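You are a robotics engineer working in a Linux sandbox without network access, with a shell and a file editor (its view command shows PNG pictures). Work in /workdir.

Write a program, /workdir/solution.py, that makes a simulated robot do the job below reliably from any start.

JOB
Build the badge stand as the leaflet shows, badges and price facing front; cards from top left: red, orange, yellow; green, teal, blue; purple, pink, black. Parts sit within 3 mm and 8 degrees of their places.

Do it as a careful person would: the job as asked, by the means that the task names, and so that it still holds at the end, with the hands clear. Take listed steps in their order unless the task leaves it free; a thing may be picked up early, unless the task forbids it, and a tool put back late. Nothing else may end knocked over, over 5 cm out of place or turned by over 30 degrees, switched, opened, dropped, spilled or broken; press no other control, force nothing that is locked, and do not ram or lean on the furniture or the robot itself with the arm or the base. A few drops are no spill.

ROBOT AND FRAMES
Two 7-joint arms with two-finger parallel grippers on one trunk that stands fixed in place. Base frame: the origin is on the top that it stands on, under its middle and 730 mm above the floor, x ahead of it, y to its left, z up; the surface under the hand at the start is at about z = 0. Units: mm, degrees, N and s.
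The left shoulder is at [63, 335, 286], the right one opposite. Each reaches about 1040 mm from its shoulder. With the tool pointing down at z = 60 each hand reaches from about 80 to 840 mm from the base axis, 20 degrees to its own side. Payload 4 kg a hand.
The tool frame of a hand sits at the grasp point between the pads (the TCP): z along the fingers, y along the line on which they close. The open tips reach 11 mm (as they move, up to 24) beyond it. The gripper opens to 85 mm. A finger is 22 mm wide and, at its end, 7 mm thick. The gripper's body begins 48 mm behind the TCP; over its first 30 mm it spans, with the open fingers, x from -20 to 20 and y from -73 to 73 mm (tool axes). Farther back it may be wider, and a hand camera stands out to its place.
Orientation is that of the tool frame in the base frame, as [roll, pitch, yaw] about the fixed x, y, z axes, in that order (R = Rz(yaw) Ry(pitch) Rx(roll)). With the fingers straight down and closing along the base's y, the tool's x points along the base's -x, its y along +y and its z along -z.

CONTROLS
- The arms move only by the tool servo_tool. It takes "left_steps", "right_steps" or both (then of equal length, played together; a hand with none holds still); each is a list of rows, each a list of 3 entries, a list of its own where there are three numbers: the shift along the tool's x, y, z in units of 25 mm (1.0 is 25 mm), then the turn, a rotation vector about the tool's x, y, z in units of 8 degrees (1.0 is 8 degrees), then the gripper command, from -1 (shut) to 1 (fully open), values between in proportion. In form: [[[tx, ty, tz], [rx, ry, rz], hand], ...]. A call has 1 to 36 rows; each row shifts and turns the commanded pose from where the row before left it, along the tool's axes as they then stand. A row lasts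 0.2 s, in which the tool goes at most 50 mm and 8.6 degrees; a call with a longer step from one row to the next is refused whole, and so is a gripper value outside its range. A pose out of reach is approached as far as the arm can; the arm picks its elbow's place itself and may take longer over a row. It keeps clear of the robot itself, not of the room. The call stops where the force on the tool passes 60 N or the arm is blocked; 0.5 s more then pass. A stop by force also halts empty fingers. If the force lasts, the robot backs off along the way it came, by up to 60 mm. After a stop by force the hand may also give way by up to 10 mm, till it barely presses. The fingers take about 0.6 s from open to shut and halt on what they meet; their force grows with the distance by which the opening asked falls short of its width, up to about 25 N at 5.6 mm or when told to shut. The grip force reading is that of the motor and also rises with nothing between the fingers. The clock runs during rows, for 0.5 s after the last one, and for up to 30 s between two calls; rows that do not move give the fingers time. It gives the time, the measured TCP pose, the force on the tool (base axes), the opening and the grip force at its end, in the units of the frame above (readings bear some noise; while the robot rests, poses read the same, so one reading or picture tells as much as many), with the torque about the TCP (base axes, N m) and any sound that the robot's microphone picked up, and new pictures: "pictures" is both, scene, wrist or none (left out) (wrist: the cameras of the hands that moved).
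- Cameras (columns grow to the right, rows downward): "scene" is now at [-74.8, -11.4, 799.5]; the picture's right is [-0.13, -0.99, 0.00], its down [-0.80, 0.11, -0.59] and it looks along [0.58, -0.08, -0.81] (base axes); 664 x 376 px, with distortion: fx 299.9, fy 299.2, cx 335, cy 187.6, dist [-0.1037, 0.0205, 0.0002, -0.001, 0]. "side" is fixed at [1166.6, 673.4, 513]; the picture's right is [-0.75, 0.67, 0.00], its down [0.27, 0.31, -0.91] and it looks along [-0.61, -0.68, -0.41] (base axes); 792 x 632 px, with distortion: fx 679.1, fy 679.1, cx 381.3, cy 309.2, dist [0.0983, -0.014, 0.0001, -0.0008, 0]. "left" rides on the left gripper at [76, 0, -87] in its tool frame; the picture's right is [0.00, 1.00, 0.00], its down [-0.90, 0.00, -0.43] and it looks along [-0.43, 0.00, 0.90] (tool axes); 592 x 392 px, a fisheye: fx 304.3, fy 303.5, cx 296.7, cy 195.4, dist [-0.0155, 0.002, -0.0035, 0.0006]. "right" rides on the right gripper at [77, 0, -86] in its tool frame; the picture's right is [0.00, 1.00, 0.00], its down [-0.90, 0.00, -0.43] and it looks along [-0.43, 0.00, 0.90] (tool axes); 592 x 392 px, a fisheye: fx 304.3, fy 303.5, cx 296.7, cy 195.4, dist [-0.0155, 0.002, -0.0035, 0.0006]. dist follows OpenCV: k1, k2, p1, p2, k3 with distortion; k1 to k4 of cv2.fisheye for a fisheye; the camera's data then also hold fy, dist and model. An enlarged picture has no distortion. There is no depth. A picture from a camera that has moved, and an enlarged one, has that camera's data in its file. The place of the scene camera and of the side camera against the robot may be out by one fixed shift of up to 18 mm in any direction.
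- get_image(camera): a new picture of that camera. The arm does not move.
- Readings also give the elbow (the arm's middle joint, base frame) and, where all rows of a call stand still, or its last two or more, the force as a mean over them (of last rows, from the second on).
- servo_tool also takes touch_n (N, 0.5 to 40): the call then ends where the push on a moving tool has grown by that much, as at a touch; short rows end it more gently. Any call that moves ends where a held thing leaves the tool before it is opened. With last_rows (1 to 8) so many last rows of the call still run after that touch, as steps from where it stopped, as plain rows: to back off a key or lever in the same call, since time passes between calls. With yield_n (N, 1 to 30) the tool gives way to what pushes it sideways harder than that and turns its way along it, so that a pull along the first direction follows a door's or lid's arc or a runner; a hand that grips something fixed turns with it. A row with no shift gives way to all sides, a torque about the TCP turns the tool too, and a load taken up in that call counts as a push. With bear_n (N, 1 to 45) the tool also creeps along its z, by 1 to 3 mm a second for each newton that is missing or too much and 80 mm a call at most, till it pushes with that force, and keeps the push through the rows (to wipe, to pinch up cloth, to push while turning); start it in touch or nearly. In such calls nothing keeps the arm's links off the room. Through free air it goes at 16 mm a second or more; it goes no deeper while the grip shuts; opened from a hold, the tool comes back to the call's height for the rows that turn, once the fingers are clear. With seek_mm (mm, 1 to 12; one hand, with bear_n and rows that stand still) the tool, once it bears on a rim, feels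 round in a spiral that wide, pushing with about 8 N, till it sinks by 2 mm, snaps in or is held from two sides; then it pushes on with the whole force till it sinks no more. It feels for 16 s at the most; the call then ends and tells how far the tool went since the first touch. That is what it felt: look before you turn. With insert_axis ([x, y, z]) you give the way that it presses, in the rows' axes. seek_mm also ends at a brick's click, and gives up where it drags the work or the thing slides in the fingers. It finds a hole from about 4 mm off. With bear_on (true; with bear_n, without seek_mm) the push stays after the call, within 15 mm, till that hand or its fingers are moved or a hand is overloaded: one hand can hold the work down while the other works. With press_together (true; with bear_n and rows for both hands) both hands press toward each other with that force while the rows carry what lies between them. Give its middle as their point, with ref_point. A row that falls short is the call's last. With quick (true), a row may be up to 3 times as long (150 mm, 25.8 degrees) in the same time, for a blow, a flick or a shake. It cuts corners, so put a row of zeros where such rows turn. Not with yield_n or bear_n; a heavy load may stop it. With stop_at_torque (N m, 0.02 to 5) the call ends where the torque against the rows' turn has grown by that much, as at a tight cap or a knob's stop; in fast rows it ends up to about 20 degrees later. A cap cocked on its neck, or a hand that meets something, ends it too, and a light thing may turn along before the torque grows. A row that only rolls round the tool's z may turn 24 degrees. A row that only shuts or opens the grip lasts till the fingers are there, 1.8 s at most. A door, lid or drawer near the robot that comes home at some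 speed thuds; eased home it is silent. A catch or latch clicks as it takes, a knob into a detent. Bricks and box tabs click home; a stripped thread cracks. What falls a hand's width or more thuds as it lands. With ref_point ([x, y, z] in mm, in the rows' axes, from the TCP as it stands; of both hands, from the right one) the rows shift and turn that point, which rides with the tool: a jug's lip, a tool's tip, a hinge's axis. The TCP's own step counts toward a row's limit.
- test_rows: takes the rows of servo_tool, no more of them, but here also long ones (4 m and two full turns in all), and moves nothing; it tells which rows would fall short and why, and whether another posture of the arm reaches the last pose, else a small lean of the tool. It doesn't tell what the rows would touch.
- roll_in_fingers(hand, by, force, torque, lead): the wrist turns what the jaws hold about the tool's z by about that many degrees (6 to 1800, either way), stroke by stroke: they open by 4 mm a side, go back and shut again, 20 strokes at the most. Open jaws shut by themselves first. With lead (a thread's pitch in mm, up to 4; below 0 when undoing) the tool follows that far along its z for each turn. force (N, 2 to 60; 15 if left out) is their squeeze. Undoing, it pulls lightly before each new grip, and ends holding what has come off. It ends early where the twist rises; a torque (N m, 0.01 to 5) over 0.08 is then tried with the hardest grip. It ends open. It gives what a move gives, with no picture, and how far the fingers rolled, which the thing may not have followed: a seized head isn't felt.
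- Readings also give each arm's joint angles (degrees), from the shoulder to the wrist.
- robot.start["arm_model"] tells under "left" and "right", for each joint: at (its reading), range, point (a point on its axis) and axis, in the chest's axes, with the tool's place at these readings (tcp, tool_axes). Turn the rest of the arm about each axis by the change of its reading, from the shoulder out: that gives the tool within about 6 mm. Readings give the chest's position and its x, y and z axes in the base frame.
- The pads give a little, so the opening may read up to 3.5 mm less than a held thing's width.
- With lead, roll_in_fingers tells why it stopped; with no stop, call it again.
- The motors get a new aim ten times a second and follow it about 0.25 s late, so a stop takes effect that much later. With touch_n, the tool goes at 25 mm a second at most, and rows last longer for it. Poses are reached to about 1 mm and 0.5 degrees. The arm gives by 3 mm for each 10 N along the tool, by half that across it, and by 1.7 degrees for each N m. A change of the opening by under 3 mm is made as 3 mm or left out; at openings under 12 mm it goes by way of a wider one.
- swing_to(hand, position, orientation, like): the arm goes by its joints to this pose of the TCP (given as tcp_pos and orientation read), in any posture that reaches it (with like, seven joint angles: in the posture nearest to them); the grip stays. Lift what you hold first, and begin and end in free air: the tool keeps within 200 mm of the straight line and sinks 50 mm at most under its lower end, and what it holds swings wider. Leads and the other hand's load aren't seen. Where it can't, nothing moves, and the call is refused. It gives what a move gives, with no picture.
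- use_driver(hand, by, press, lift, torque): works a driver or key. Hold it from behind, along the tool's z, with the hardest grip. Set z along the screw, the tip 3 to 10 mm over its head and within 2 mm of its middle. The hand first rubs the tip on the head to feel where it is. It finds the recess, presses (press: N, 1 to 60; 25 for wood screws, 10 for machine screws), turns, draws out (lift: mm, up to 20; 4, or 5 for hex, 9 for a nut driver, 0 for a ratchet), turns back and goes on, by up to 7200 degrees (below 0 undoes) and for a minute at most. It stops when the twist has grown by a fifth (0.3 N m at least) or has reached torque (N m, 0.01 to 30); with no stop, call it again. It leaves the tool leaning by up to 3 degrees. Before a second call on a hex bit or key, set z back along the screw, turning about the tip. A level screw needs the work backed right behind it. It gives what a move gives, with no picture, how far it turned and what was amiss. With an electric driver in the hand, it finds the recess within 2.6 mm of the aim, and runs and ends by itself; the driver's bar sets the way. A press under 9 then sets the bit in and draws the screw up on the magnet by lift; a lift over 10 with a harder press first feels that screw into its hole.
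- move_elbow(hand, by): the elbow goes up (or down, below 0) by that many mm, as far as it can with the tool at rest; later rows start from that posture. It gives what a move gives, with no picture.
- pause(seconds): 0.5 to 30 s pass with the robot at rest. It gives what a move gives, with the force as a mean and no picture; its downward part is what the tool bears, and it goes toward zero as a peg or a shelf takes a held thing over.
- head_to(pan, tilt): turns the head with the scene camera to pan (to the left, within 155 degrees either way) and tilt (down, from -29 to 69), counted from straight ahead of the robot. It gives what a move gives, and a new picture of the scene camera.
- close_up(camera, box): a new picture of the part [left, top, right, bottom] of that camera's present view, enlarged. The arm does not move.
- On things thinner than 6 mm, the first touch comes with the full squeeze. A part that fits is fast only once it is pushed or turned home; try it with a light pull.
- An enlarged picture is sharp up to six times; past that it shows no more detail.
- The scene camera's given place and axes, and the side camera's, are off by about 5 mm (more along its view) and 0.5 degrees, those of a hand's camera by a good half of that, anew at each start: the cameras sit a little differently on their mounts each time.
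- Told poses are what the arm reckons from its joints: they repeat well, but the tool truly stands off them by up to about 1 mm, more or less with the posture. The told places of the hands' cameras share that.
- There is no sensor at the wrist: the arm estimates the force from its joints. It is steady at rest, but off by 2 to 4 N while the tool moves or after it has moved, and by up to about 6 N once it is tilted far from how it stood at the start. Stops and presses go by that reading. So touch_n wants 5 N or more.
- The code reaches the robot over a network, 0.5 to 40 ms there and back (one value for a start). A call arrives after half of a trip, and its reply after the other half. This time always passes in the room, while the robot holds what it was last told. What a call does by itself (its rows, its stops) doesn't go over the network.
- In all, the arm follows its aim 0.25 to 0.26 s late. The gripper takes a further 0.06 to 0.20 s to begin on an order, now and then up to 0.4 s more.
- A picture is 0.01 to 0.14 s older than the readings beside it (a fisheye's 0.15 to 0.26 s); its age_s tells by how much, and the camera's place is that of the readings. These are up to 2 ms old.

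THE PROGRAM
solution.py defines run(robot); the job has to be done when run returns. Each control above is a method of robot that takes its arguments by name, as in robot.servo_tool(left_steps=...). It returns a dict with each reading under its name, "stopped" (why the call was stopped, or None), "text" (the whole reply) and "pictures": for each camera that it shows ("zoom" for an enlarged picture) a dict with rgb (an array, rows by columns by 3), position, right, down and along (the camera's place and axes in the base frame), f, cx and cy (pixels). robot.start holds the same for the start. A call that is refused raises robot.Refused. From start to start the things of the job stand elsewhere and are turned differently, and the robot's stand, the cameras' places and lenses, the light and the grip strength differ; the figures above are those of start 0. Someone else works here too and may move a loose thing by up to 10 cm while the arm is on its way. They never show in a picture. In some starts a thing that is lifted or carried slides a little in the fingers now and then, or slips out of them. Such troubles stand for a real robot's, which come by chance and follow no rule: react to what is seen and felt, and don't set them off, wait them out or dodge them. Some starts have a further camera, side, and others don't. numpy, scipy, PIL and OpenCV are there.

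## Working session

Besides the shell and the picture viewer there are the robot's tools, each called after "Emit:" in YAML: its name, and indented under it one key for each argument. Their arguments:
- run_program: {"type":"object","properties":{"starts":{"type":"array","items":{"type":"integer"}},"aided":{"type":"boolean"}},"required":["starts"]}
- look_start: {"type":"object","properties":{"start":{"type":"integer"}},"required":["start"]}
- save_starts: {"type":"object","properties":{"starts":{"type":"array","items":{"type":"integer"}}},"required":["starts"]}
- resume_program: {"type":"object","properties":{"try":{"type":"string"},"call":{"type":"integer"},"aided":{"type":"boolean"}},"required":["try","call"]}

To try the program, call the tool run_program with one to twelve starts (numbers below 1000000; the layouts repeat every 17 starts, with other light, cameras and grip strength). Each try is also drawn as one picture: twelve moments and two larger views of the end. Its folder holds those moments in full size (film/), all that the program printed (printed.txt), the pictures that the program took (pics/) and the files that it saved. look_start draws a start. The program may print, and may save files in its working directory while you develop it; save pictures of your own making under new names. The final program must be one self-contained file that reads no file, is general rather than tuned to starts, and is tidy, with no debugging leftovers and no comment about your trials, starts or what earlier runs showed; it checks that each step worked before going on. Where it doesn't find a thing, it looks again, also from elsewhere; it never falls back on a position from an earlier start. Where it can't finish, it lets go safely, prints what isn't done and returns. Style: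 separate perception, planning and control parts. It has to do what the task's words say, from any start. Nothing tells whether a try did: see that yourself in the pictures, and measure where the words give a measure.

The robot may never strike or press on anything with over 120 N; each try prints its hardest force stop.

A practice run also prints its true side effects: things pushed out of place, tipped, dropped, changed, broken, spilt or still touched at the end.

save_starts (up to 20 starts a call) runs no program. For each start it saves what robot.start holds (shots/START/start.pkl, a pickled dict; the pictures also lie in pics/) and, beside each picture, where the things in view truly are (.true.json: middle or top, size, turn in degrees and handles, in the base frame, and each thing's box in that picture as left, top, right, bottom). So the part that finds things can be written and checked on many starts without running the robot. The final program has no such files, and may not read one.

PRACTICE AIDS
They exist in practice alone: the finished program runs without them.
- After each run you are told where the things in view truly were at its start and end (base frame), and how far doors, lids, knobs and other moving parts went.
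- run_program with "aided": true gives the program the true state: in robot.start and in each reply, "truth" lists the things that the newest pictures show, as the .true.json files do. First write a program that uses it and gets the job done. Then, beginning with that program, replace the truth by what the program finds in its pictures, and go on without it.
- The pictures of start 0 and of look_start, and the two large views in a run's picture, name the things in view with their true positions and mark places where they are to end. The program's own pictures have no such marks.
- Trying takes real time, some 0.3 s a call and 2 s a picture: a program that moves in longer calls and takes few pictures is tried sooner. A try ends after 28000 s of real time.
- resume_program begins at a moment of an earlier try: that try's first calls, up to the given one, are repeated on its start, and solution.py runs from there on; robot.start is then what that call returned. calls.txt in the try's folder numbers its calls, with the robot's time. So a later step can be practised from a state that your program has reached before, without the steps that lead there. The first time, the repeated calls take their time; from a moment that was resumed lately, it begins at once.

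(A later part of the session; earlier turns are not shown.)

View /tmp/m.png

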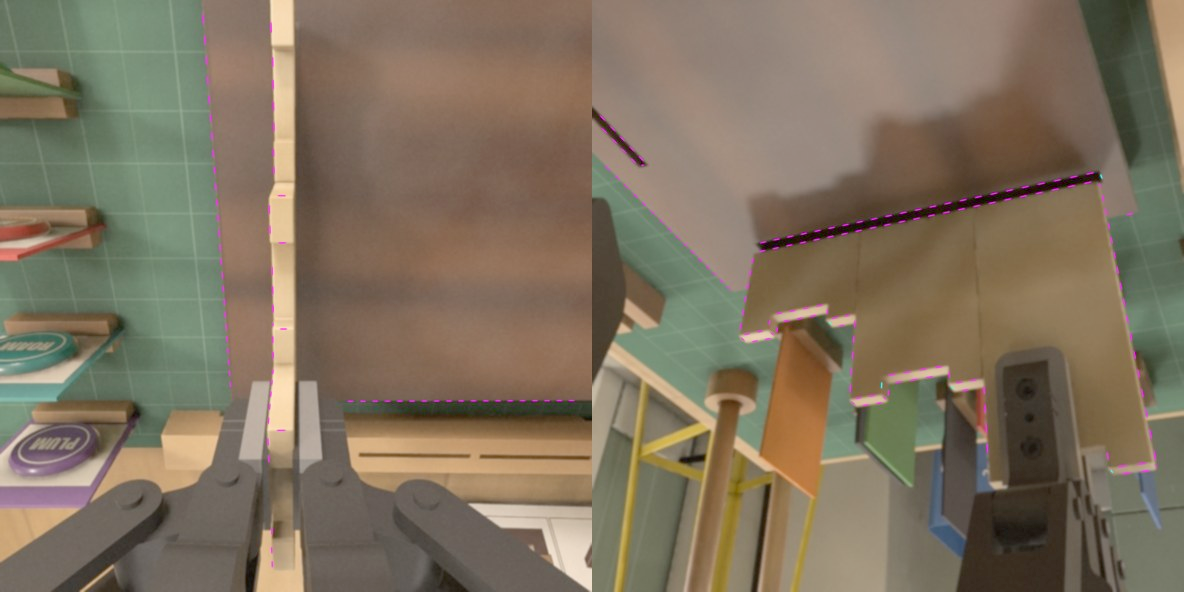

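```bash
cd /workdir && wc -l src/*.py dev/*.py && cat dev/build.sh && cat src/a_geom.py src/b_shape.py
```

```text
   113 src/a_geom.py
   223 src/b2_parts.py
   156 src/b_shape.py
   102 src/c2_search.py
   171 src/c3_find.py
   228 src/c_fit.py
    96 src/d_kin.py
   294 src/e_plan.py
   159 src/f_control.py
   331 src/g_job.py
    88 dev/dims.py
    39 dev/dims2.py
    22 dev/e1.py
    18 dev/e2.py
    50 dev/e3.py
    20 dev/e4.py
    34 dev/lib0.py
    46 dev/lib1.py
    11 dev/mont.py
    18 dev/refit.py
    10 dev/stat.py
    24 dev/t_find.py
    36 dev/t_find2.py
    16 dev/t_find3.py
    16 dev/t_hold.py
    22 dev/t_leaf.py
    47 dev/t_plan.py
     9 dev/t_x.py
   123 dev/trace.py
    16 dev/viz.py
    35 dev/x_cheek.py
    21 dev/x_edge.py
    39 dev/x_grip.py
  2633 total
#!/bin/bash
cd /workdir; cat $(ls src/*.py | sort -t/ -k2,2 | python3 -c "
import sys
o='a_geom b_shape b2_parts c_fit c2_search c3_find d_kin e_plan f_control g_job'.split()
have=set(l.strip() for l in sys.stdin)
print(' '.join(f'src/{n}.py' for n in o if f'src/{n}.py' in have))") "$@" > solution.py
import contextlib
import copy
import functools
import itertools
import math

import cv2
import numpy as np
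import scipy.fft
from scipy import ndimage
from scipy.optimize import linear_sum_assignment
from scipy.spatial.transform import Rotation

# ============================================================================
# Geometry.  A pose is a 4 x 4 matrix; lengths are in mm, angles in degrees.
# ============================================================================

X, Y, Z = np.eye(3)
HANDS = ("left", "right")


def vec(*values):
    return np.array(values, float)


def unit(v):
    v = np.asarray(v, float)
    return v / np.maximum(np.linalg.norm(v, axis=-1, keepdims=True), 1e-12)


def pose(rot=None, at=(0, 0, 0)):
    T = np.eye(4)
    if rot is not None:
        T[:3, :3] = rot
    T[:3, 3] = at
    return T


def shift(x=0.0, y=0.0, z=0.0):
    return pose(at=(x, y, z))


def turn(axis, degrees):
    return pose(Rotation.from_rotvec(np.radians(degrees) * unit(axis)).as_matrix())


def inv(T):
    return pose(T[:3, :3].T, -T[:3, :3].T @ T[:3, 3])


def apply(T, points):
    return np.asarray(points, float) @ T[:3, :3].T + T[:3, 3]


def rotvec(R):
    return np.degrees(Rotation.from_matrix(R[:3, :3]).as_rotvec())


def twist(step):
    """The small motion (x, y, z, rx, ry, rz) as a pose."""
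    return pose(Rotation.from_rotvec(np.radians(step[3:])).as_matrix(), step[:3])


def untwist(T):
    return np.concatenate([T[:3, 3], rotvec(T)])


def gap(A, B):
    """Distance and angle between two poses."""
    d = untwist(inv(A) @ B)
    return np.linalg.norm(d[:3]), np.linalg.norm(d[3:])


def blend(A, B, s):
    return A @ twist(untwist(inv(A) @ B) * s)


def raised(T, by):
    return shift(z=by) @ T


def at_height(T, z):
    return raised(T, z - T[2, 3])


def upright(x, y, z, yaw):
    return shift(x, y, z) @ turn(Z, yaw)


def yaw_of(T):
    return math.degrees(math.atan2(T[1, 0], T[0, 0]))


def tilt_of(T):
    return math.degrees(math.acos(np.clip(T[2, 2], -1, 1)))


def levelled(T):
    return upright(*T[:3, 3], yaw_of(T))


def spanning(a, b):
    """The pose midway between two points, with x from one to the other and z up."""
    along = unit(b - a)
    side = unit(np.cross(Z, along))
    return pose(np.array([along, side, np.cross(along, side)]).T, (a + b) / 2)


def tool_down(heading, lean=0.0):
    """Fingers down, the hand camera facing `heading`; `lean` swings the fingers that way."""
    return turn(Z, heading) @ turn(Y, -lean) @ pose(np.diag([-1.0, 1.0, -1.0]))


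# ============================================================================
# Shapes: the edges that a camera can measure and the boxes that fill the room.
# ============================================================================


class Shape:
    """Edges cut into short probes, each with its two faces, plus solid boxes."""

    PROBE = 6.0
    WIDE = 50.0

    def __init__(self):
        self.rows = []
        self.boxes = []
        self.table = None

    def edge(self, a, b, face1, face2, widths=(WIDE, WIDE), dark=(0, 0, 0), trim=0.8):
        """An edge between two faces of the given widths; `dark` points to its darker side."""
        a, b = np.asarray(a, float), np.asarray(b, float)
        length = np.linalg.norm(b - a)
        trim = min(trim / length, 0.25)
        cuts = np.linspace(trim, 1 - trim, max(1, int(length / self.PROBE + 0.37)) + 1)
        for s, t in zip(cuts, cuts[1:]):
            self.rows.append(np.concatenate([a + s * (b - a), a + t * (b - a), face1, face2, dark, widths]))

    def solid(self, low, high):
        low, high = np.asarray(low, float), np.asarray(high, float)
        self.boxes.append(((low + high) / 2, np.abs(high - low) / 2))

    def plate(self, outline, thickness, foot=True):
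        """A plate along x and z; the outline (x, z) runs anticlockwise from the foot's left end."""
        corners = [vec(x, 0, z) for x, z in outline]
        sides = list(zip(corners, corners[1:] + corners[:1]))
        normals = [np.cross(unit(b - a), -Y) for a, b in sides]
        lengths = [np.linalg.norm(b - a) for a, b in sides]
        half = Y * thickness / 2
        for i, (a, b) in enumerate(sides):
            if lengths[i] > 3 and (foot or i > 0):
                for s in (-1, 1):
                    self.edge(a + s * half, b + s * half, normals[i], s * Y, (thickness, self.WIDE))
            if normals[i - 1] @ (b - a) < 0 and (foot or i > 1):
                self.edge(a - half, a + half, normals[i - 1], normals[i], (lengths[i - 1], lengths[i]))

    def frame(self, centre, u, v, face):
        """The four edges of a dark opening, or of a print, with half sides u and v."""
        for side, run in ((u, v), (-u, v), (v, u), (-v, u)):
            yield centre + side - run, centre + side + run, face, -unit(side)

    def slot(self, centre, u, v):
        for a, b, face, inward in self.frame(centre, u, v, Z):
            self.edge(a, b, face, face, dark=inward, trim=0.5)

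    def ring(self, centre, radius, face, hole=False, count=12):
        for angle in np.arange(count) * 2 * math.pi / count:
            out = vec(math.cos(angle), math.sin(angle), 0)
            run = np.cross(Z, out) * radius * 0.2
            mid = centre + out * radius * 0.994
            self.edge(mid - run, mid + run, face, face, dark=-out * hole, trim=0)

    def probes(self, eye):
        """Rows of (start, end, face 1, face 2, dark side, face widths) for an eye in this frame."""
        if self.table is None:
            self.table = np.array(self.rows)
        return self.table

    def landmarks(self):
        """The probes that lie the same from wherever they are seen."""
        return self.probes(None)

    def solids(self):
        return np.array([box[0] for box in self.boxes]), np.array([box[1] for box in self.boxes])

    def corners(self):
        signs = np.array(list(itertools.product((-1, 1), repeat=3)))
        return np.vstack([centre + signs * half for centre, half in self.boxes])


class Rod(Shape):
    """A chamfered round post, whose outline depends on where it is seen from."""

    def __init__(self, radius, length, chamfer):
        super().__init__()
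        self.radius, self.length, self.chamfer = radius, length, chamfer
        self.solid((-radius, -radius, 0), (radius, radius, length))

    def probes(self, eye):
        seen = Shape()
        near = unit(vec(eye[0], eye[1], 0))
        side = np.cross(Z, near)
        grazing = self.radius / max(math.hypot(eye[0], eye[1]), self.radius * 1.01)
        for s in (-1, 1):
            out = self.radius * (grazing * near + s * math.sqrt(1 - grazing ** 2) * side)
            seen.edge(out + Z * 2 * self.chamfer, out + Z * (self.length - 2 * self.chamfer), near, near)
        seen.ring(Z * self.length, self.radius - self.chamfer, Z)
        for angle in np.radians([-50, -25, 0, 25, 50]):
            out = math.cos(angle) * near + math.sin(angle) * side
            steep = eye[2] > math.hypot(eye[0], eye[1])
            mid = out * self.radius + Z * self.chamfer if steep else out * (self.radius - self.chamfer)
            run = np.cross(Z, out) * 0.8
            seen.edge(mid - run, mid + run, out, out, trim=0)
        return seen.probes(eye)

    def landmarks(self):
        top = Shape()
        top.ring(Z * self.length, self.radius - self.chamfer / 2, Z)
        return top.landmarks()


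class Body:
    """A thing with a shape and a believed pose."""

    def __init__(self, name, shape, at):
        self.name, self.shape, self.pose = name, shape, at

    def moved(self, to):
        return Body(self.name, self.shape, to)

    def corners(self):
        return apply(self.pose, self.shape.corners)

    def bounds(self):
        corners = self.corners()
        return corners.min(0), corners.max(0)


def separation(a, b):
    """A lower bound of the distance between two bodies; negative where they overlap."""
    T = inv(a.pose) @ b.pose
    R = T[:3, :3]
    crossed = np.cross(np.eye(3)[:, None], R.T[None]).reshape(9, 3)
    axes = np.vstack([np.eye(3), R.T, unit(crossed[np.linalg.norm(crossed, axis=1) > 0.05])])
    (ca, ha), (cb, hb) = a.shape.solids, b.shape.solids
    apart = np.abs((ca @ axes.T)[:, None] - (apply(T, cb) @ axes.T)[None])
    return (apart - (ha @ np.abs(axes.T))[:, None] - (hb @ np.abs(axes @ R).T)[None]).max(-1).min()


def clearance(movers, obstacles, enough=40.0):
    """The least separation between the two groups, or `enough` if they are at least that far apart."""
    least = enough
    for a in movers:
        low, high = a.bounds()
        for b in obstacles:
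            other_low, other_high = b.bounds()
            if max((low - other_high).max(), (other_low - high).max()) < least:
                least = min(least, separation(a, b))
    return least


def block(low, high):
    shape = Shape()
    shape.solid(low, high)
    return shape
```

```bash
cd /workdir && cat src/b2_parts.py src/c_fit.py
```

```text
# ============================================================================
# The kit.  A part's origin is the middle of its foot, x runs along it, z is up,
# and a printed front faces -y.  The base's origin is the middle of its top and
# its x points to the stand's front.
# ============================================================================

MAT_TOP = 9.0
BASE_SIZE = (178.0, 250.0, 20.0)
CHEEK_SLOT = (-9.0, 98.0)
SLATE_SLOT = 76.0
CHEEK_STEPS = ((46.0, 35.0), (0.0, 65.0), (-46.0, 95.0))
CHEEK_NOTCH = (23.5, 6.0)
RAIL_SIZE = (256.0, 22.0, 22.0)
RAIL_NOTCH = (7.0, 5.0)
CARD_PITCH = 62.0
CARD_LEAN = 2.0
POST_HOLE = 114.0
POST_LENGTH = 104.0
HEADER_HEIGHT = 42.0
CARD_ROWS = (("red", "orange", "yellow"), ("green", "teal", "blue"), ("purple", "pink", "black"))


def base_shape():
    shape = Shape()
    a, b, depth = BASE_SIZE[0] / 2, BASE_SIZE[1] / 2, BASE_SIZE[2]
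    shape.plate([(-a, -depth), (a, -depth), (a, 0), (-a, 0)], 2 * b, foot=False)
    shape.solid((-a, -b, -depth), (a, b, 0))
    for side in (-1, 1):
        shape.slot(vec(CHEEK_SLOT[0], side * CHEEK_SLOT[1], 0), X * 70.6, Y * 3.2)
    shape.slot(vec(SLATE_SLOT, 0, 0), X * 1.7, Y * 35.5)
    return shape


def cheek_shape():
    shape = Shape()
    outline, risers = [(-70, 0), (70, 0)], (70, 23, -23, -70)
    for (x, top), front, back in zip(CHEEK_STEPS, risers, risers[1:]):
        near, far, floor = x + CHEEK_NOTCH[0] / 2, x - CHEEK_NOTCH[0] / 2, top - CHEEK_NOTCH[1]
        outline += [(front, top), (near, top), (near, floor), (far, floor), (far, top), (back, top)]
        shape.solid((front, -3, 0), (-70, 3, floor))
        shape.solid((front, -3, 0), (near, 3, top))
        shape.solid((far, -3, 0), (back, 3, top))
    shape.plate(outline, 6.0)
    return shape


def bar_shape(height, notches=()):
    shape = Shape()
    a, b = RAIL_SIZE[0] / 2, RAIL_SIZE[1] / 2
    half, depth = RAIL_NOTCH[0] / 2, RAIL_NOTCH[1]
    cuts = [corner for x in notches for corner in ((x - half, 0), (x - half, depth), (x + half, depth), (x + half, 0))]
    shape.plate([(-a, 0), *cuts, (a, 0), (a, height), (-a, height)], 2 * b + 0.15)
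    shape.solid((-a, -b, 0), (a, b, height))
    return shape


def rail_shape(drilled):
    top = RAIL_SIZE[2]
    shape = bar_shape(top, (-CHEEK_SLOT[1], CHEEK_SLOT[1]))
    for x in (-CARD_PITCH, 0, CARD_PITCH):
        shape.slot(vec(x, 0, top), X * 28.5, Y * 1.1)
    for x in (-POST_HOLE, POST_HOLE) if drilled else ():
        shape.ring(vec(x, 0, top), 6.1, Z, hole=True)
    return shape


def header_shape():
    shape = bar_shape(HEADER_HEIGHT)
    for side in (-1, 1):
        shape.ring(vec(side * POST_HOLE, 0, 0), 6.1, -Z, hole=True)
        for a, b, face, inward in shape.frame(vec(0, side * 11.1, 21), X * 120, Z * 17, side * Y):
            shape.edge(a, b, face, face, dark=inward)
    return shape


def sheet_shape(width, thickness, height):
    shape = Shape()
    a, cut = width / 2, 1.5
    shape.plate([(cut - a, 0), (a - cut, 0), (a, cut), (a, height), (-a, height), (-a, cut)], thickness)
    shape.solid((-a, -thickness / 2, 0), (a, thickness / 2, height))
    return shape


def card_shape():
    shape = sheet_shape(56.0, 1.5, 70.0)
    shape.solid((-18, -5.5, 26), (18, 0, 46))
    shape.solid((-12, -5.5, 17), (12, 0, 55))
    return shape


def holder_shape(length, width, height):
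    shape = Shape()
    a = length / 2
    shape.plate([(-a, 0), (a, 0), (a, height), (-a, height)], width, foot=False)
    shape.solid((-a, -width / 2, 0), (a, width / 2, height))
    return shape


def leaflet_shape():
    shape = Shape()
    shape.plate([(-210, 0), (210, 0), (210, 297), (-210, 297)], 1.0)
    shape.solid((-210, 0, 0), (210, 3, 297))
    return shape


class Kind:
    """A sort of part: its shape, the holder it waits in, and how it is gripped and seated.

    pinches  grips from above that leave the foot free: (x, lowest z of the pads, closing axis, width)
    clasps   grips for a part that lies anyhow: (middle, closing axis, width)
    depth    how far it sinks into its place
    turns    the ways round that it fits there
    play     how far it may stray there, along and about its axes
    slump    how far it tips forward there once it is let go
    flips    other ways to lie that have the same outline: (axis, angle)
    """

    def __init__(self, name, shape, pinches=(), clasps=(), depth=11.0, turns=(0,), holder=None,
                 play=(1.0, 1.0, 0.8, 1.5, 0.3, 0.8), slump=0.0, flips=()):
        self.name, self.shape, self.pinches, self.clasps, self.holder = name, shape, pinches, clasps, holder
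        self.depth, self.turns, self.play, self.slump = depth, turns, np.array(play), slump
        self.height = shape.corners[:, 2].max()
        self.middle = Z * self.height / 2
        self.flips = [shift(*self.middle) @ turn(axis, angle) @ shift(*-self.middle) for axis, angle in flips]
        self.foot = np.outer((-1, 1), X * (0 if isinstance(shape, Rod) else shape.corners[:, 0].max()))
        self.landmarks = np.vstack([s.landmarks() for s in (shape, holder) if s])


def bar_kind(name, shape, height, low, depth, rolls):
    places = (0, -20, 20, -45, 45, -66, 66, -76, 76)
    clasps = [((x, 0, height / 2), axis, width) for x in places for axis, width in ((Y, RAIL_SIZE[1]), (Z, height))]
    return Kind(name, shape, [(x, low, Y, RAIL_SIZE[1]) for x in places], clasps, depth, (0, 180),
                play=(1.0, 1.0, 0.8, 0.4, 0.15, 0.3), flips=[(X, roll) for roll in rolls])


HALF_TURNS = ((X, 180), (Y, 180), (Z, 180))
BASE = Kind("base", base_shape(), play=(0.9, 0.9, 0.7, 0.06, 0.06, 0.1))
LEAFLET = Kind("leaflet", leaflet_shape())
CHEEK = Kind("cheek", cheek_shape(), [(-40, 62, Y, 6), (-52, 62, Y, 6)],
             [((17, 0, 32.5), Z, 65), ((30, 0, 17.5), Z, 35), *(((x, 0, 18), Y, 6) for x in (-52, 0, 52))],
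             holder=holder_shape(80, 26.6, 14), play=(1.0, 1.0, 0.8, 0.6, 0.1, 0.2))
RAIL = bar_kind("plain rail", rail_shape(False), RAIL_SIZE[2], 4, 11.0, (90, 180, 270))
DRILLED = bar_kind("drilled rail", rail_shape(True), RAIL_SIZE[2], 4, 11.0, (90, 180, 270))
HEADER = bar_kind("header", header_shape(), HEADER_HEIGHT, 16, 16.0, (180,))
CARD = Kind("card", card_shape(), [(0, 58.5, Y, 1.5)],
            [*(((0, 0, z), X, 56) for z in (35, 25, 45)), ((0, -2.6, 36), X, 38),
             *(((x, 0, z), Y, 1.5) for x, z in ((0, 5), (-22, 6), (22, 6), (-22, 64), (22, 64)))],
            holder=holder_shape(48, 16.3, 10), play=(0.8, 0.6, 0.8, 2.0, 0.3, 0.6), slump=4.0, flips=HALF_TURNS)
POST = Kind("dowel", Rod(6.0, POST_LENGTH, 1.2), [(0, 74, Y, 12)], [((0, 0, z), Y, 12) for z in (45, 25)], 16.0,
            range(0, 360, 45), holder=Rod(14, 18, 0.3), play=(1.0, 1.0, 0.8, 1.0, 1.0, 0.01))
SLATE = Kind("price slate", sheet_shape(70.0, 3.0, 32.0), [(0, 14, X, 70)],
             [*(((x, 0, 16), Z, 32) for x in (0, -12, 12)), ((0, 0, 16), Y, 3)], 9.0,
             holder=holder_shape(48, 15.8, 12), flips=HALF_TURNS)
KIT = {HEADER: 1, RAIL: 2, DRILLED: 1, CHEEK: 2, POST: 2, CARD: 9, SLATE: 1}


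class Part(Body):
    """A part of the kit, with the holder that it came in, if it has one."""

    def __init__(self, kind, at):
        super().__init__(kind.name, kind.shape, at)
        self.kind = kind
        self.holders = [Body("holder", kind.holder, levelled(at))] if kind.holder else []
        self.tint = None
        self.portrait = None

    @property
    def middle(self):
        return apply(self.pose, self.kind.middle)

    @property
    def stands(self):
        """Whether it stands on its foot in a slot or a hole, where the fingers will set it straight."""
        return self.kind.holder is not None and tilt_of(self.pose) < 9

    @property
    def gripped(self):
        """The pose that it takes between the fingers."""
        return levelled(self.pose) if self.stands else self.pose


# ============================================================================
# The robot's hand, in its tool frame.
# ============================================================================

CAMERA_MOUNT = shift(76.5, 0, -86.2) @ turn(Z, 90) @ turn(X, -25.5)
PAD_HALF = 11.0


def fingertip(opening):
    """How far the tips reach beyond the grasp point."""
    return 24.5 - 57.15 * (1 - math.sqrt(1 - ((opening / 2 - 6) / 57.15) ** 2))


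@functools.lru_cache(maxsize=None)
def hand_shape(opening):
    shape = Shape()
    inner, tip, knuckle = opening / 2, fingertip(opening), 64 + opening * 10 / 85
    heights = [tip - 37, tip - 42, *np.linspace(tip - 47, -70, 7)]
    outer = [inner + 22, inner + 29, *np.minimum(np.linspace(inner + 37, knuckle + 8, 6), knuckle)]
    within = np.maximum(np.linspace(inner + 1, 4, 8), 4)
    for s in (-1, 1):
        shape.solid((-PAD_HALF, s * inner, tip - 38), (PAD_HALF, s * (inner + 6.6), tip))
        shape.solid((-9, s * inner, tip - 38), (9, s * (inner + 13.5), tip - 6))
        for i, wide in enumerate((14, 14, 14, 20, 20, 20, 20, 20)):
            shape.solid((-wide, s * within[i], heights[i + 1]), (wide, s * outer[i], heights[i]))
    shape.solid((-20, -42, -100), (20, 42, -48))
    shape.solid((-39, -39, -145), (39, 39, -100))
    shape.solid((-47, -47, -355), (47, 47, -145))
    shape.solid((-57, -20, -123), (-30, 20, -82))
    shape.solid((62, -16, -116), (100, 16, -82))
    shape.solid((40, -47, -178), (88, 47, -138))
    return shape


def link_body(a, b, radius):
    along = unit(b - a)
    side = unit(np.cross(Z + 0.01 * X, along))
    length = np.linalg.norm(b - a)
    frame = pose(np.array([along, side, np.cross(along, side)]).T, a)
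    return Body("arm", block((-radius, -radius, -radius), (length, radius, radius)), frame)


class Picture:
    """One picture with its camera; `pose` has the camera's right, down and along as axes."""

    def __init__(self, data, mount=None, screens=()):
        self.rgb = cv2.GaussianBlur(np.asarray(data["rgb"], np.float32), (0, 0), 0.8)
        self.size = vec(*self.rgb.shape[1::-1])
        axes = Rotation.from_matrix(np.array([data[k] for k in ("right", "down", "along")], float).T)
        self.stance = Body("stance", None, pose(axes.as_matrix(), data["position"]))
        self.mount = mount or Body("mount", None, np.eye(4))
        self.focal = vec(data["f"], data.get("fy") or data["f"])
        self.centre = vec(data["cx"], data["cy"])
        self.lens = data.get("model")
        self.dist = data.get("dist")
        self.screens = list(screens)

    @property
    def pose(self):
        return self.stance.pose @ self.mount.pose

    def project(self, points):
        p = apply(inv(self.pose), points)
        xy, depth = p[..., :2], p[..., 2:]
        if self.lens == "fisheye":
            r = np.maximum(np.linalg.norm(xy, axis=-1, keepdims=True), 1e-9)
            angle = np.arctan2(r, depth)
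            xy = xy / r * angle * np.polyval([*self.dist[::-1], 1], np.minimum(angle, 1.3) ** 2)
        else:
            xy = xy / np.maximum(depth, 1e-3)
            if self.lens:
                r2 = np.minimum((xy ** 2).sum(-1, keepdims=True), 3.0)
                xy = xy * (1 + self.dist[0] * r2 + self.dist[1] * r2 ** 2)
        return xy * self.focal + self.centre - 0.5

    def holds(self, uv, margin=3.0):
        inside = ((uv > margin) & (uv < self.size - 1 - margin)).all(-1)
        if self.lens == "fisheye":
            inside &= np.linalg.norm((uv - self.centre) / self.focal, axis=-1) < 1.0
        return inside

    def sample(self, uv, image=None):
        flat = uv.reshape(-1, uv.shape[-2], 2).astype(np.float32)
        image = self.rgb if image is None else image
        out = cv2.remap(image, flat, None, cv2.INTER_LINEAR, borderMode=cv2.BORDER_REPLICATE)
        return out.reshape(*uv.shape[:-1], *image.shape[2:])


def hidden(points, eye, body, grow):
    """Which of the points the body hides from the eye."""
    back = inv(body.pose)
    start = apply(back, points)[:, None]
    ray = apply(back, eye) - start
    ray[np.abs(ray) < 1e-6] = 1e-6
    centres, halves = body.shape.solids
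    t1, t2 = (centres - halves - grow - start) / ray, (centres + halves + grow - start) / ray
    enter, leave = np.minimum(t1, t2).max(-1), np.maximum(t1, t2).min(-1)
    return ((enter < leave) & (leave > 0) & (leave < 1)).any(1)


class Probes:
    """The pieces of one body's edges that one picture shows."""

    def __init__(self, picture, body, others):
        self.picture, self.body = picture, body
        eye = picture.pose[:3, 3]
        local_eye = apply(inv(body.pose), eye)
        rows = body.shape.probes(local_eye)
        mid = (rows[:, 0:3] + rows[:, 3:6]) / 2
        distance = np.linalg.norm(local_eye - mid, axis=1)
        facing = (rows[:, 6:12].reshape(-1, 2, 3) * unit(local_eye - mid)[:, None]).sum(-1)
        breadth = facing * rows[:, 15:17] * (picture.focal[0] / distance)[:, None]
        sliver = (facing.min(1) > 0) & (breadth.min(1) < 3.5)
        a, b, mid = (apply(body.pose, p) for p in (rows[:, 0:3], rows[:, 3:6], mid))
        ua, ub = picture.project(a), picture.project(b)
        keep = (facing.max(1) > 0.05) & ~sliver & picture.holds(ua) & picture.holds(ub)
        keep &= np.linalg.norm(ub - ua, axis=1) > 0.25 * np.linalg.norm(b - a, axis=1) * picture.focal[0] / distance
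        for other in list(others) + picture.screens:
            if keep.any() and not (other is body and isinstance(body.shape, Rod)):
                ends = hidden(np.vstack([a[keep], b[keep]]), eye, other, -0.2 if other is body else 0.6)
                keep[keep] = ~ends.reshape(2, -1).any(0)
        self.keep, self.mid, self.ends = keep, mid[keep], (ua[keep], ub[keep])
        self.uv = picture.project(self.mid)
        self.normal = unit(ub - ua)[keep][:, ::-1] * vec(-1, 1)
        self.per_mm = picture.focal[0] / distance[keep]
        self.noise = np.hypot(0.6, 0.1 * self.per_mm)
        self.run = unit(rows[keep, 3:6] - rows[keep, 0:3])
        self.match = np.zeros(keep.sum())
        self.slope = np.stack([((picture.project(self.mid + 0.1 * axis) - self.uv) * self.normal).sum(1) / 0.1
                               for axis in (X, Y, Z)], 1)
        self.dark = np.sign(((rows[keep, 12:15] @ body.pose[:3, :3].T) * self.slope).sum(1))

    def __len__(self):
        return len(self.mid)

    def jacobian(self, frame):
        """Pixels across the edge for each mm and degree that the points move in `frame`."""
        R = frame[:3, :3]
        return np.hstack([self.slope @ R, np.radians(np.cross(self.mid - frame[:3, 3], self.slope)) @ R])

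    def steps(self, reach, count):
        """The strongest steps in colour across each probe: their offsets in pixels and strengths (0 to 1)."""
        offsets = np.arange(-math.ceil(reach.max()) - 2, math.ceil(reach.max()) + 3)
        along = np.linspace(0, 1, 7)[None, :, None, None]
        a, b = (e[:, None, None] for e in self.ends)
        uv = a + along * (b - a) + offsets[:, None] * self.normal[:, None, None]
        colour = self.picture.sample(uv).mean(1)
        change = (colour[:, 2:] - colour[:, :-2]) / (colour[:, 1:-1].mean(-1, keepdims=True) + 25)
        plain = np.sqrt((change ** 2).mean(-1))
        signed = np.maximum(-self.dark[:, None] * change.mean(-1), 0)
        force = np.where(self.dark[:, None] == 0, plain, signed)
        before, here, after = force[:, :-2], force[:, 1:-1], force[:, 2:]
        peak = (here > before) & (here >= after) & (np.abs(offsets[2:-2]) <= reach[:, None])
        where = offsets[2:-2] + 0.5 * (after - before) / np.maximum(2 * here - before - after, 1e-9)
        strength = peak * here ** 2 / (here ** 2 + 0.05 ** 2) * (here > 0.02)
        best = np.argsort(-strength * np.exp(-(offsets[2:-2] / reach[:, None]) ** 2), axis=1)[:, :count]
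        return np.take_along_axis(where * peak, best, 1), np.take_along_axis(strength, best, 1)


class Fit:
    """Moves bodies and cameras until the bodies' edges lie on the edges in the pictures.

    `free` maps each frame that may move (a body, a picture's stance, a camera's mount) to how
    unsure it is: six spreads along and about its own axes, or a covariance.  Bodies that are
    not free pin the pictures down; `others` only hide things.
    """

    def __init__(self, pictures, bodies, free, others=(), starts=24):
        self.pictures, self.bodies = pictures, list(bodies)
        self.others = self.bodies + [b for b in others if b not in self.bodies]
        self.slots = {frame: slice(6 * i, 6 * i + 6) for i, frame in enumerate(free)}
        self.prior = np.zeros((6 * len(free), 6 * len(free)))
        for frame, spread in free.items():
            spread = np.asarray(spread, float)
            self.prior[self.slots[frame], self.slots[frame]] = spread if spread.ndim == 2 else np.diag(spread ** 2)
        self.prior += 1e-8 * np.eye(len(self.prior))
        self.origin = {frame: frame.pose.copy() for frame in free}
        self.cover = self.prior
        self.sets = []
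        self.solve(starts)

    def solve(self, starts):
        for share, count in ((1.0, starts), (0.2, 4), (0.0, 1)):
            self.gather()
            if self.sets:
                self.improve(share, count)

    def gather(self):
        self.sets = [p for picture in self.pictures for body in self.bodies
                     if len(p := Probes(picture, body, self.others))]

    def improve(self, share, starts):
        rows = [self.rows(p) for p in self.sets]
        J = np.vstack(rows)
        doubt = [share * np.sqrt(((r @ self.prior) * r).sum(1)) for r in rows]
        found = [p.steps(np.minimum(2.5 * d + 4, 70), 8 if share else 3) for p, d in zip(self.sets, doubt)]
        where, strength = (np.vstack(part) for part in zip(*found))
        noise = np.concatenate([p.noise for p in self.sets])
        doubt = np.concatenate(doubt)
        moved = np.concatenate([untwist(inv(self.origin[f]) @ f.pose) for f in self.slots])
        pull = np.linalg.inv(self.prior)
        guesses = np.random.default_rng(0).normal(size=(starts, len(pull))) @ np.linalg.cholesky(self.prior).T
        guesses *= 0.8 * share
        guesses[0] = 0
        best = None
        for step in guesses:
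            for heat in (0.5, 0.35, 0.25, 0.17, 0.11, 0.07, 0.04, 0.02, 0, 0, 0):
                width = np.hypot(noise, heat * doubt)
                vote = strength * np.exp(-0.5 * ((where - (J @ step)[:, None]) / (1.3 * width[:, None])) ** 2)
                total = vote.sum(1)
                aim = (vote * where).sum(1) / (total + 1e-9)
                weight = total / (total + 0.3) / width ** 2 / 3
                normal = J.T @ (J * weight[:, None]) + pull
                step = np.linalg.solve(normal, J.T @ (weight * aim) - pull @ moved)
            score = vote.max(1).sum() - 0.5 * (step + moved) @ pull @ (step + moved)
            if best is None or score > best[0]:
                best = score, step, normal, vote.max(1)
        self.score, step, normal, match = best
        self.cover = np.linalg.inv(normal)
        for frame, slot in self.slots.items():
            frame.pose = frame.pose @ twist(step[slot])
        for probes, part in zip(self.sets, np.split(match, np.cumsum([len(p) for p in self.sets]))):
            probes.match = part

    def rows(self, probes):
        J = np.zeros((len(probes), len(self.prior)))
        picture = probes.picture
        for frame, at, sign in ((probes.body, probes.body.pose, 1), (picture.stance, picture.stance.pose, -1),
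                                (picture.mount, picture.pose, -1)):
            if frame in self.slots:
                J[:, self.slots[frame]] = sign * probes.jacobian(at)
        return J

    def shown(self, body):
        return sum(len(p) for p in self.sets if p.body is body)

    def support(self, body, axis=None):
        """The share of the body's edges that the pictures bear out, or of those across one of its axes."""
        found, expected = 1.0, 2.0
        for p in self.sets:
            if p.body is body:
                weight = np.ones(len(p)) if axis is None else np.abs(p.run @ axis) < 0.7
                found, expected = found + weight @ p.match, expected + weight.sum()
        return found / expected

    def grade(self, body):
        """How plainly the body is there, by the worst of its outline, its ends, and its top and foot."""
        if self.shown(body) < 10:
            return 0.0
        return min(self.support(body), self.support(body, X) + 0.15, self.support(body, Z) + 0.1)

    def doubt(self, body, points):
        """How unsure the places of these points of the body are, at worst."""
        cover = self.cover[self.slots[body], self.slots[body]]
        levers = [np.hstack([np.eye(3), np.radians(np.cross(np.eye(3), point)).T]) for point in points]
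        return max(math.sqrt(np.trace(lever @ cover @ lever.T)) for lever in levers)


class Forecast(Fit):
    """How sure a fit would be from pictures that are not taken yet."""

    def solve(self, starts):
        self.gather()
        normal = np.linalg.inv(self.prior)
        for probes in self.sets:
            J = self.rows(probes) / np.maximum(probes.noise, 0.3 * probes.per_mm)[:, None]
            normal += J.T @ J / 3
        self.cover = np.linalg.inv(normal)
```

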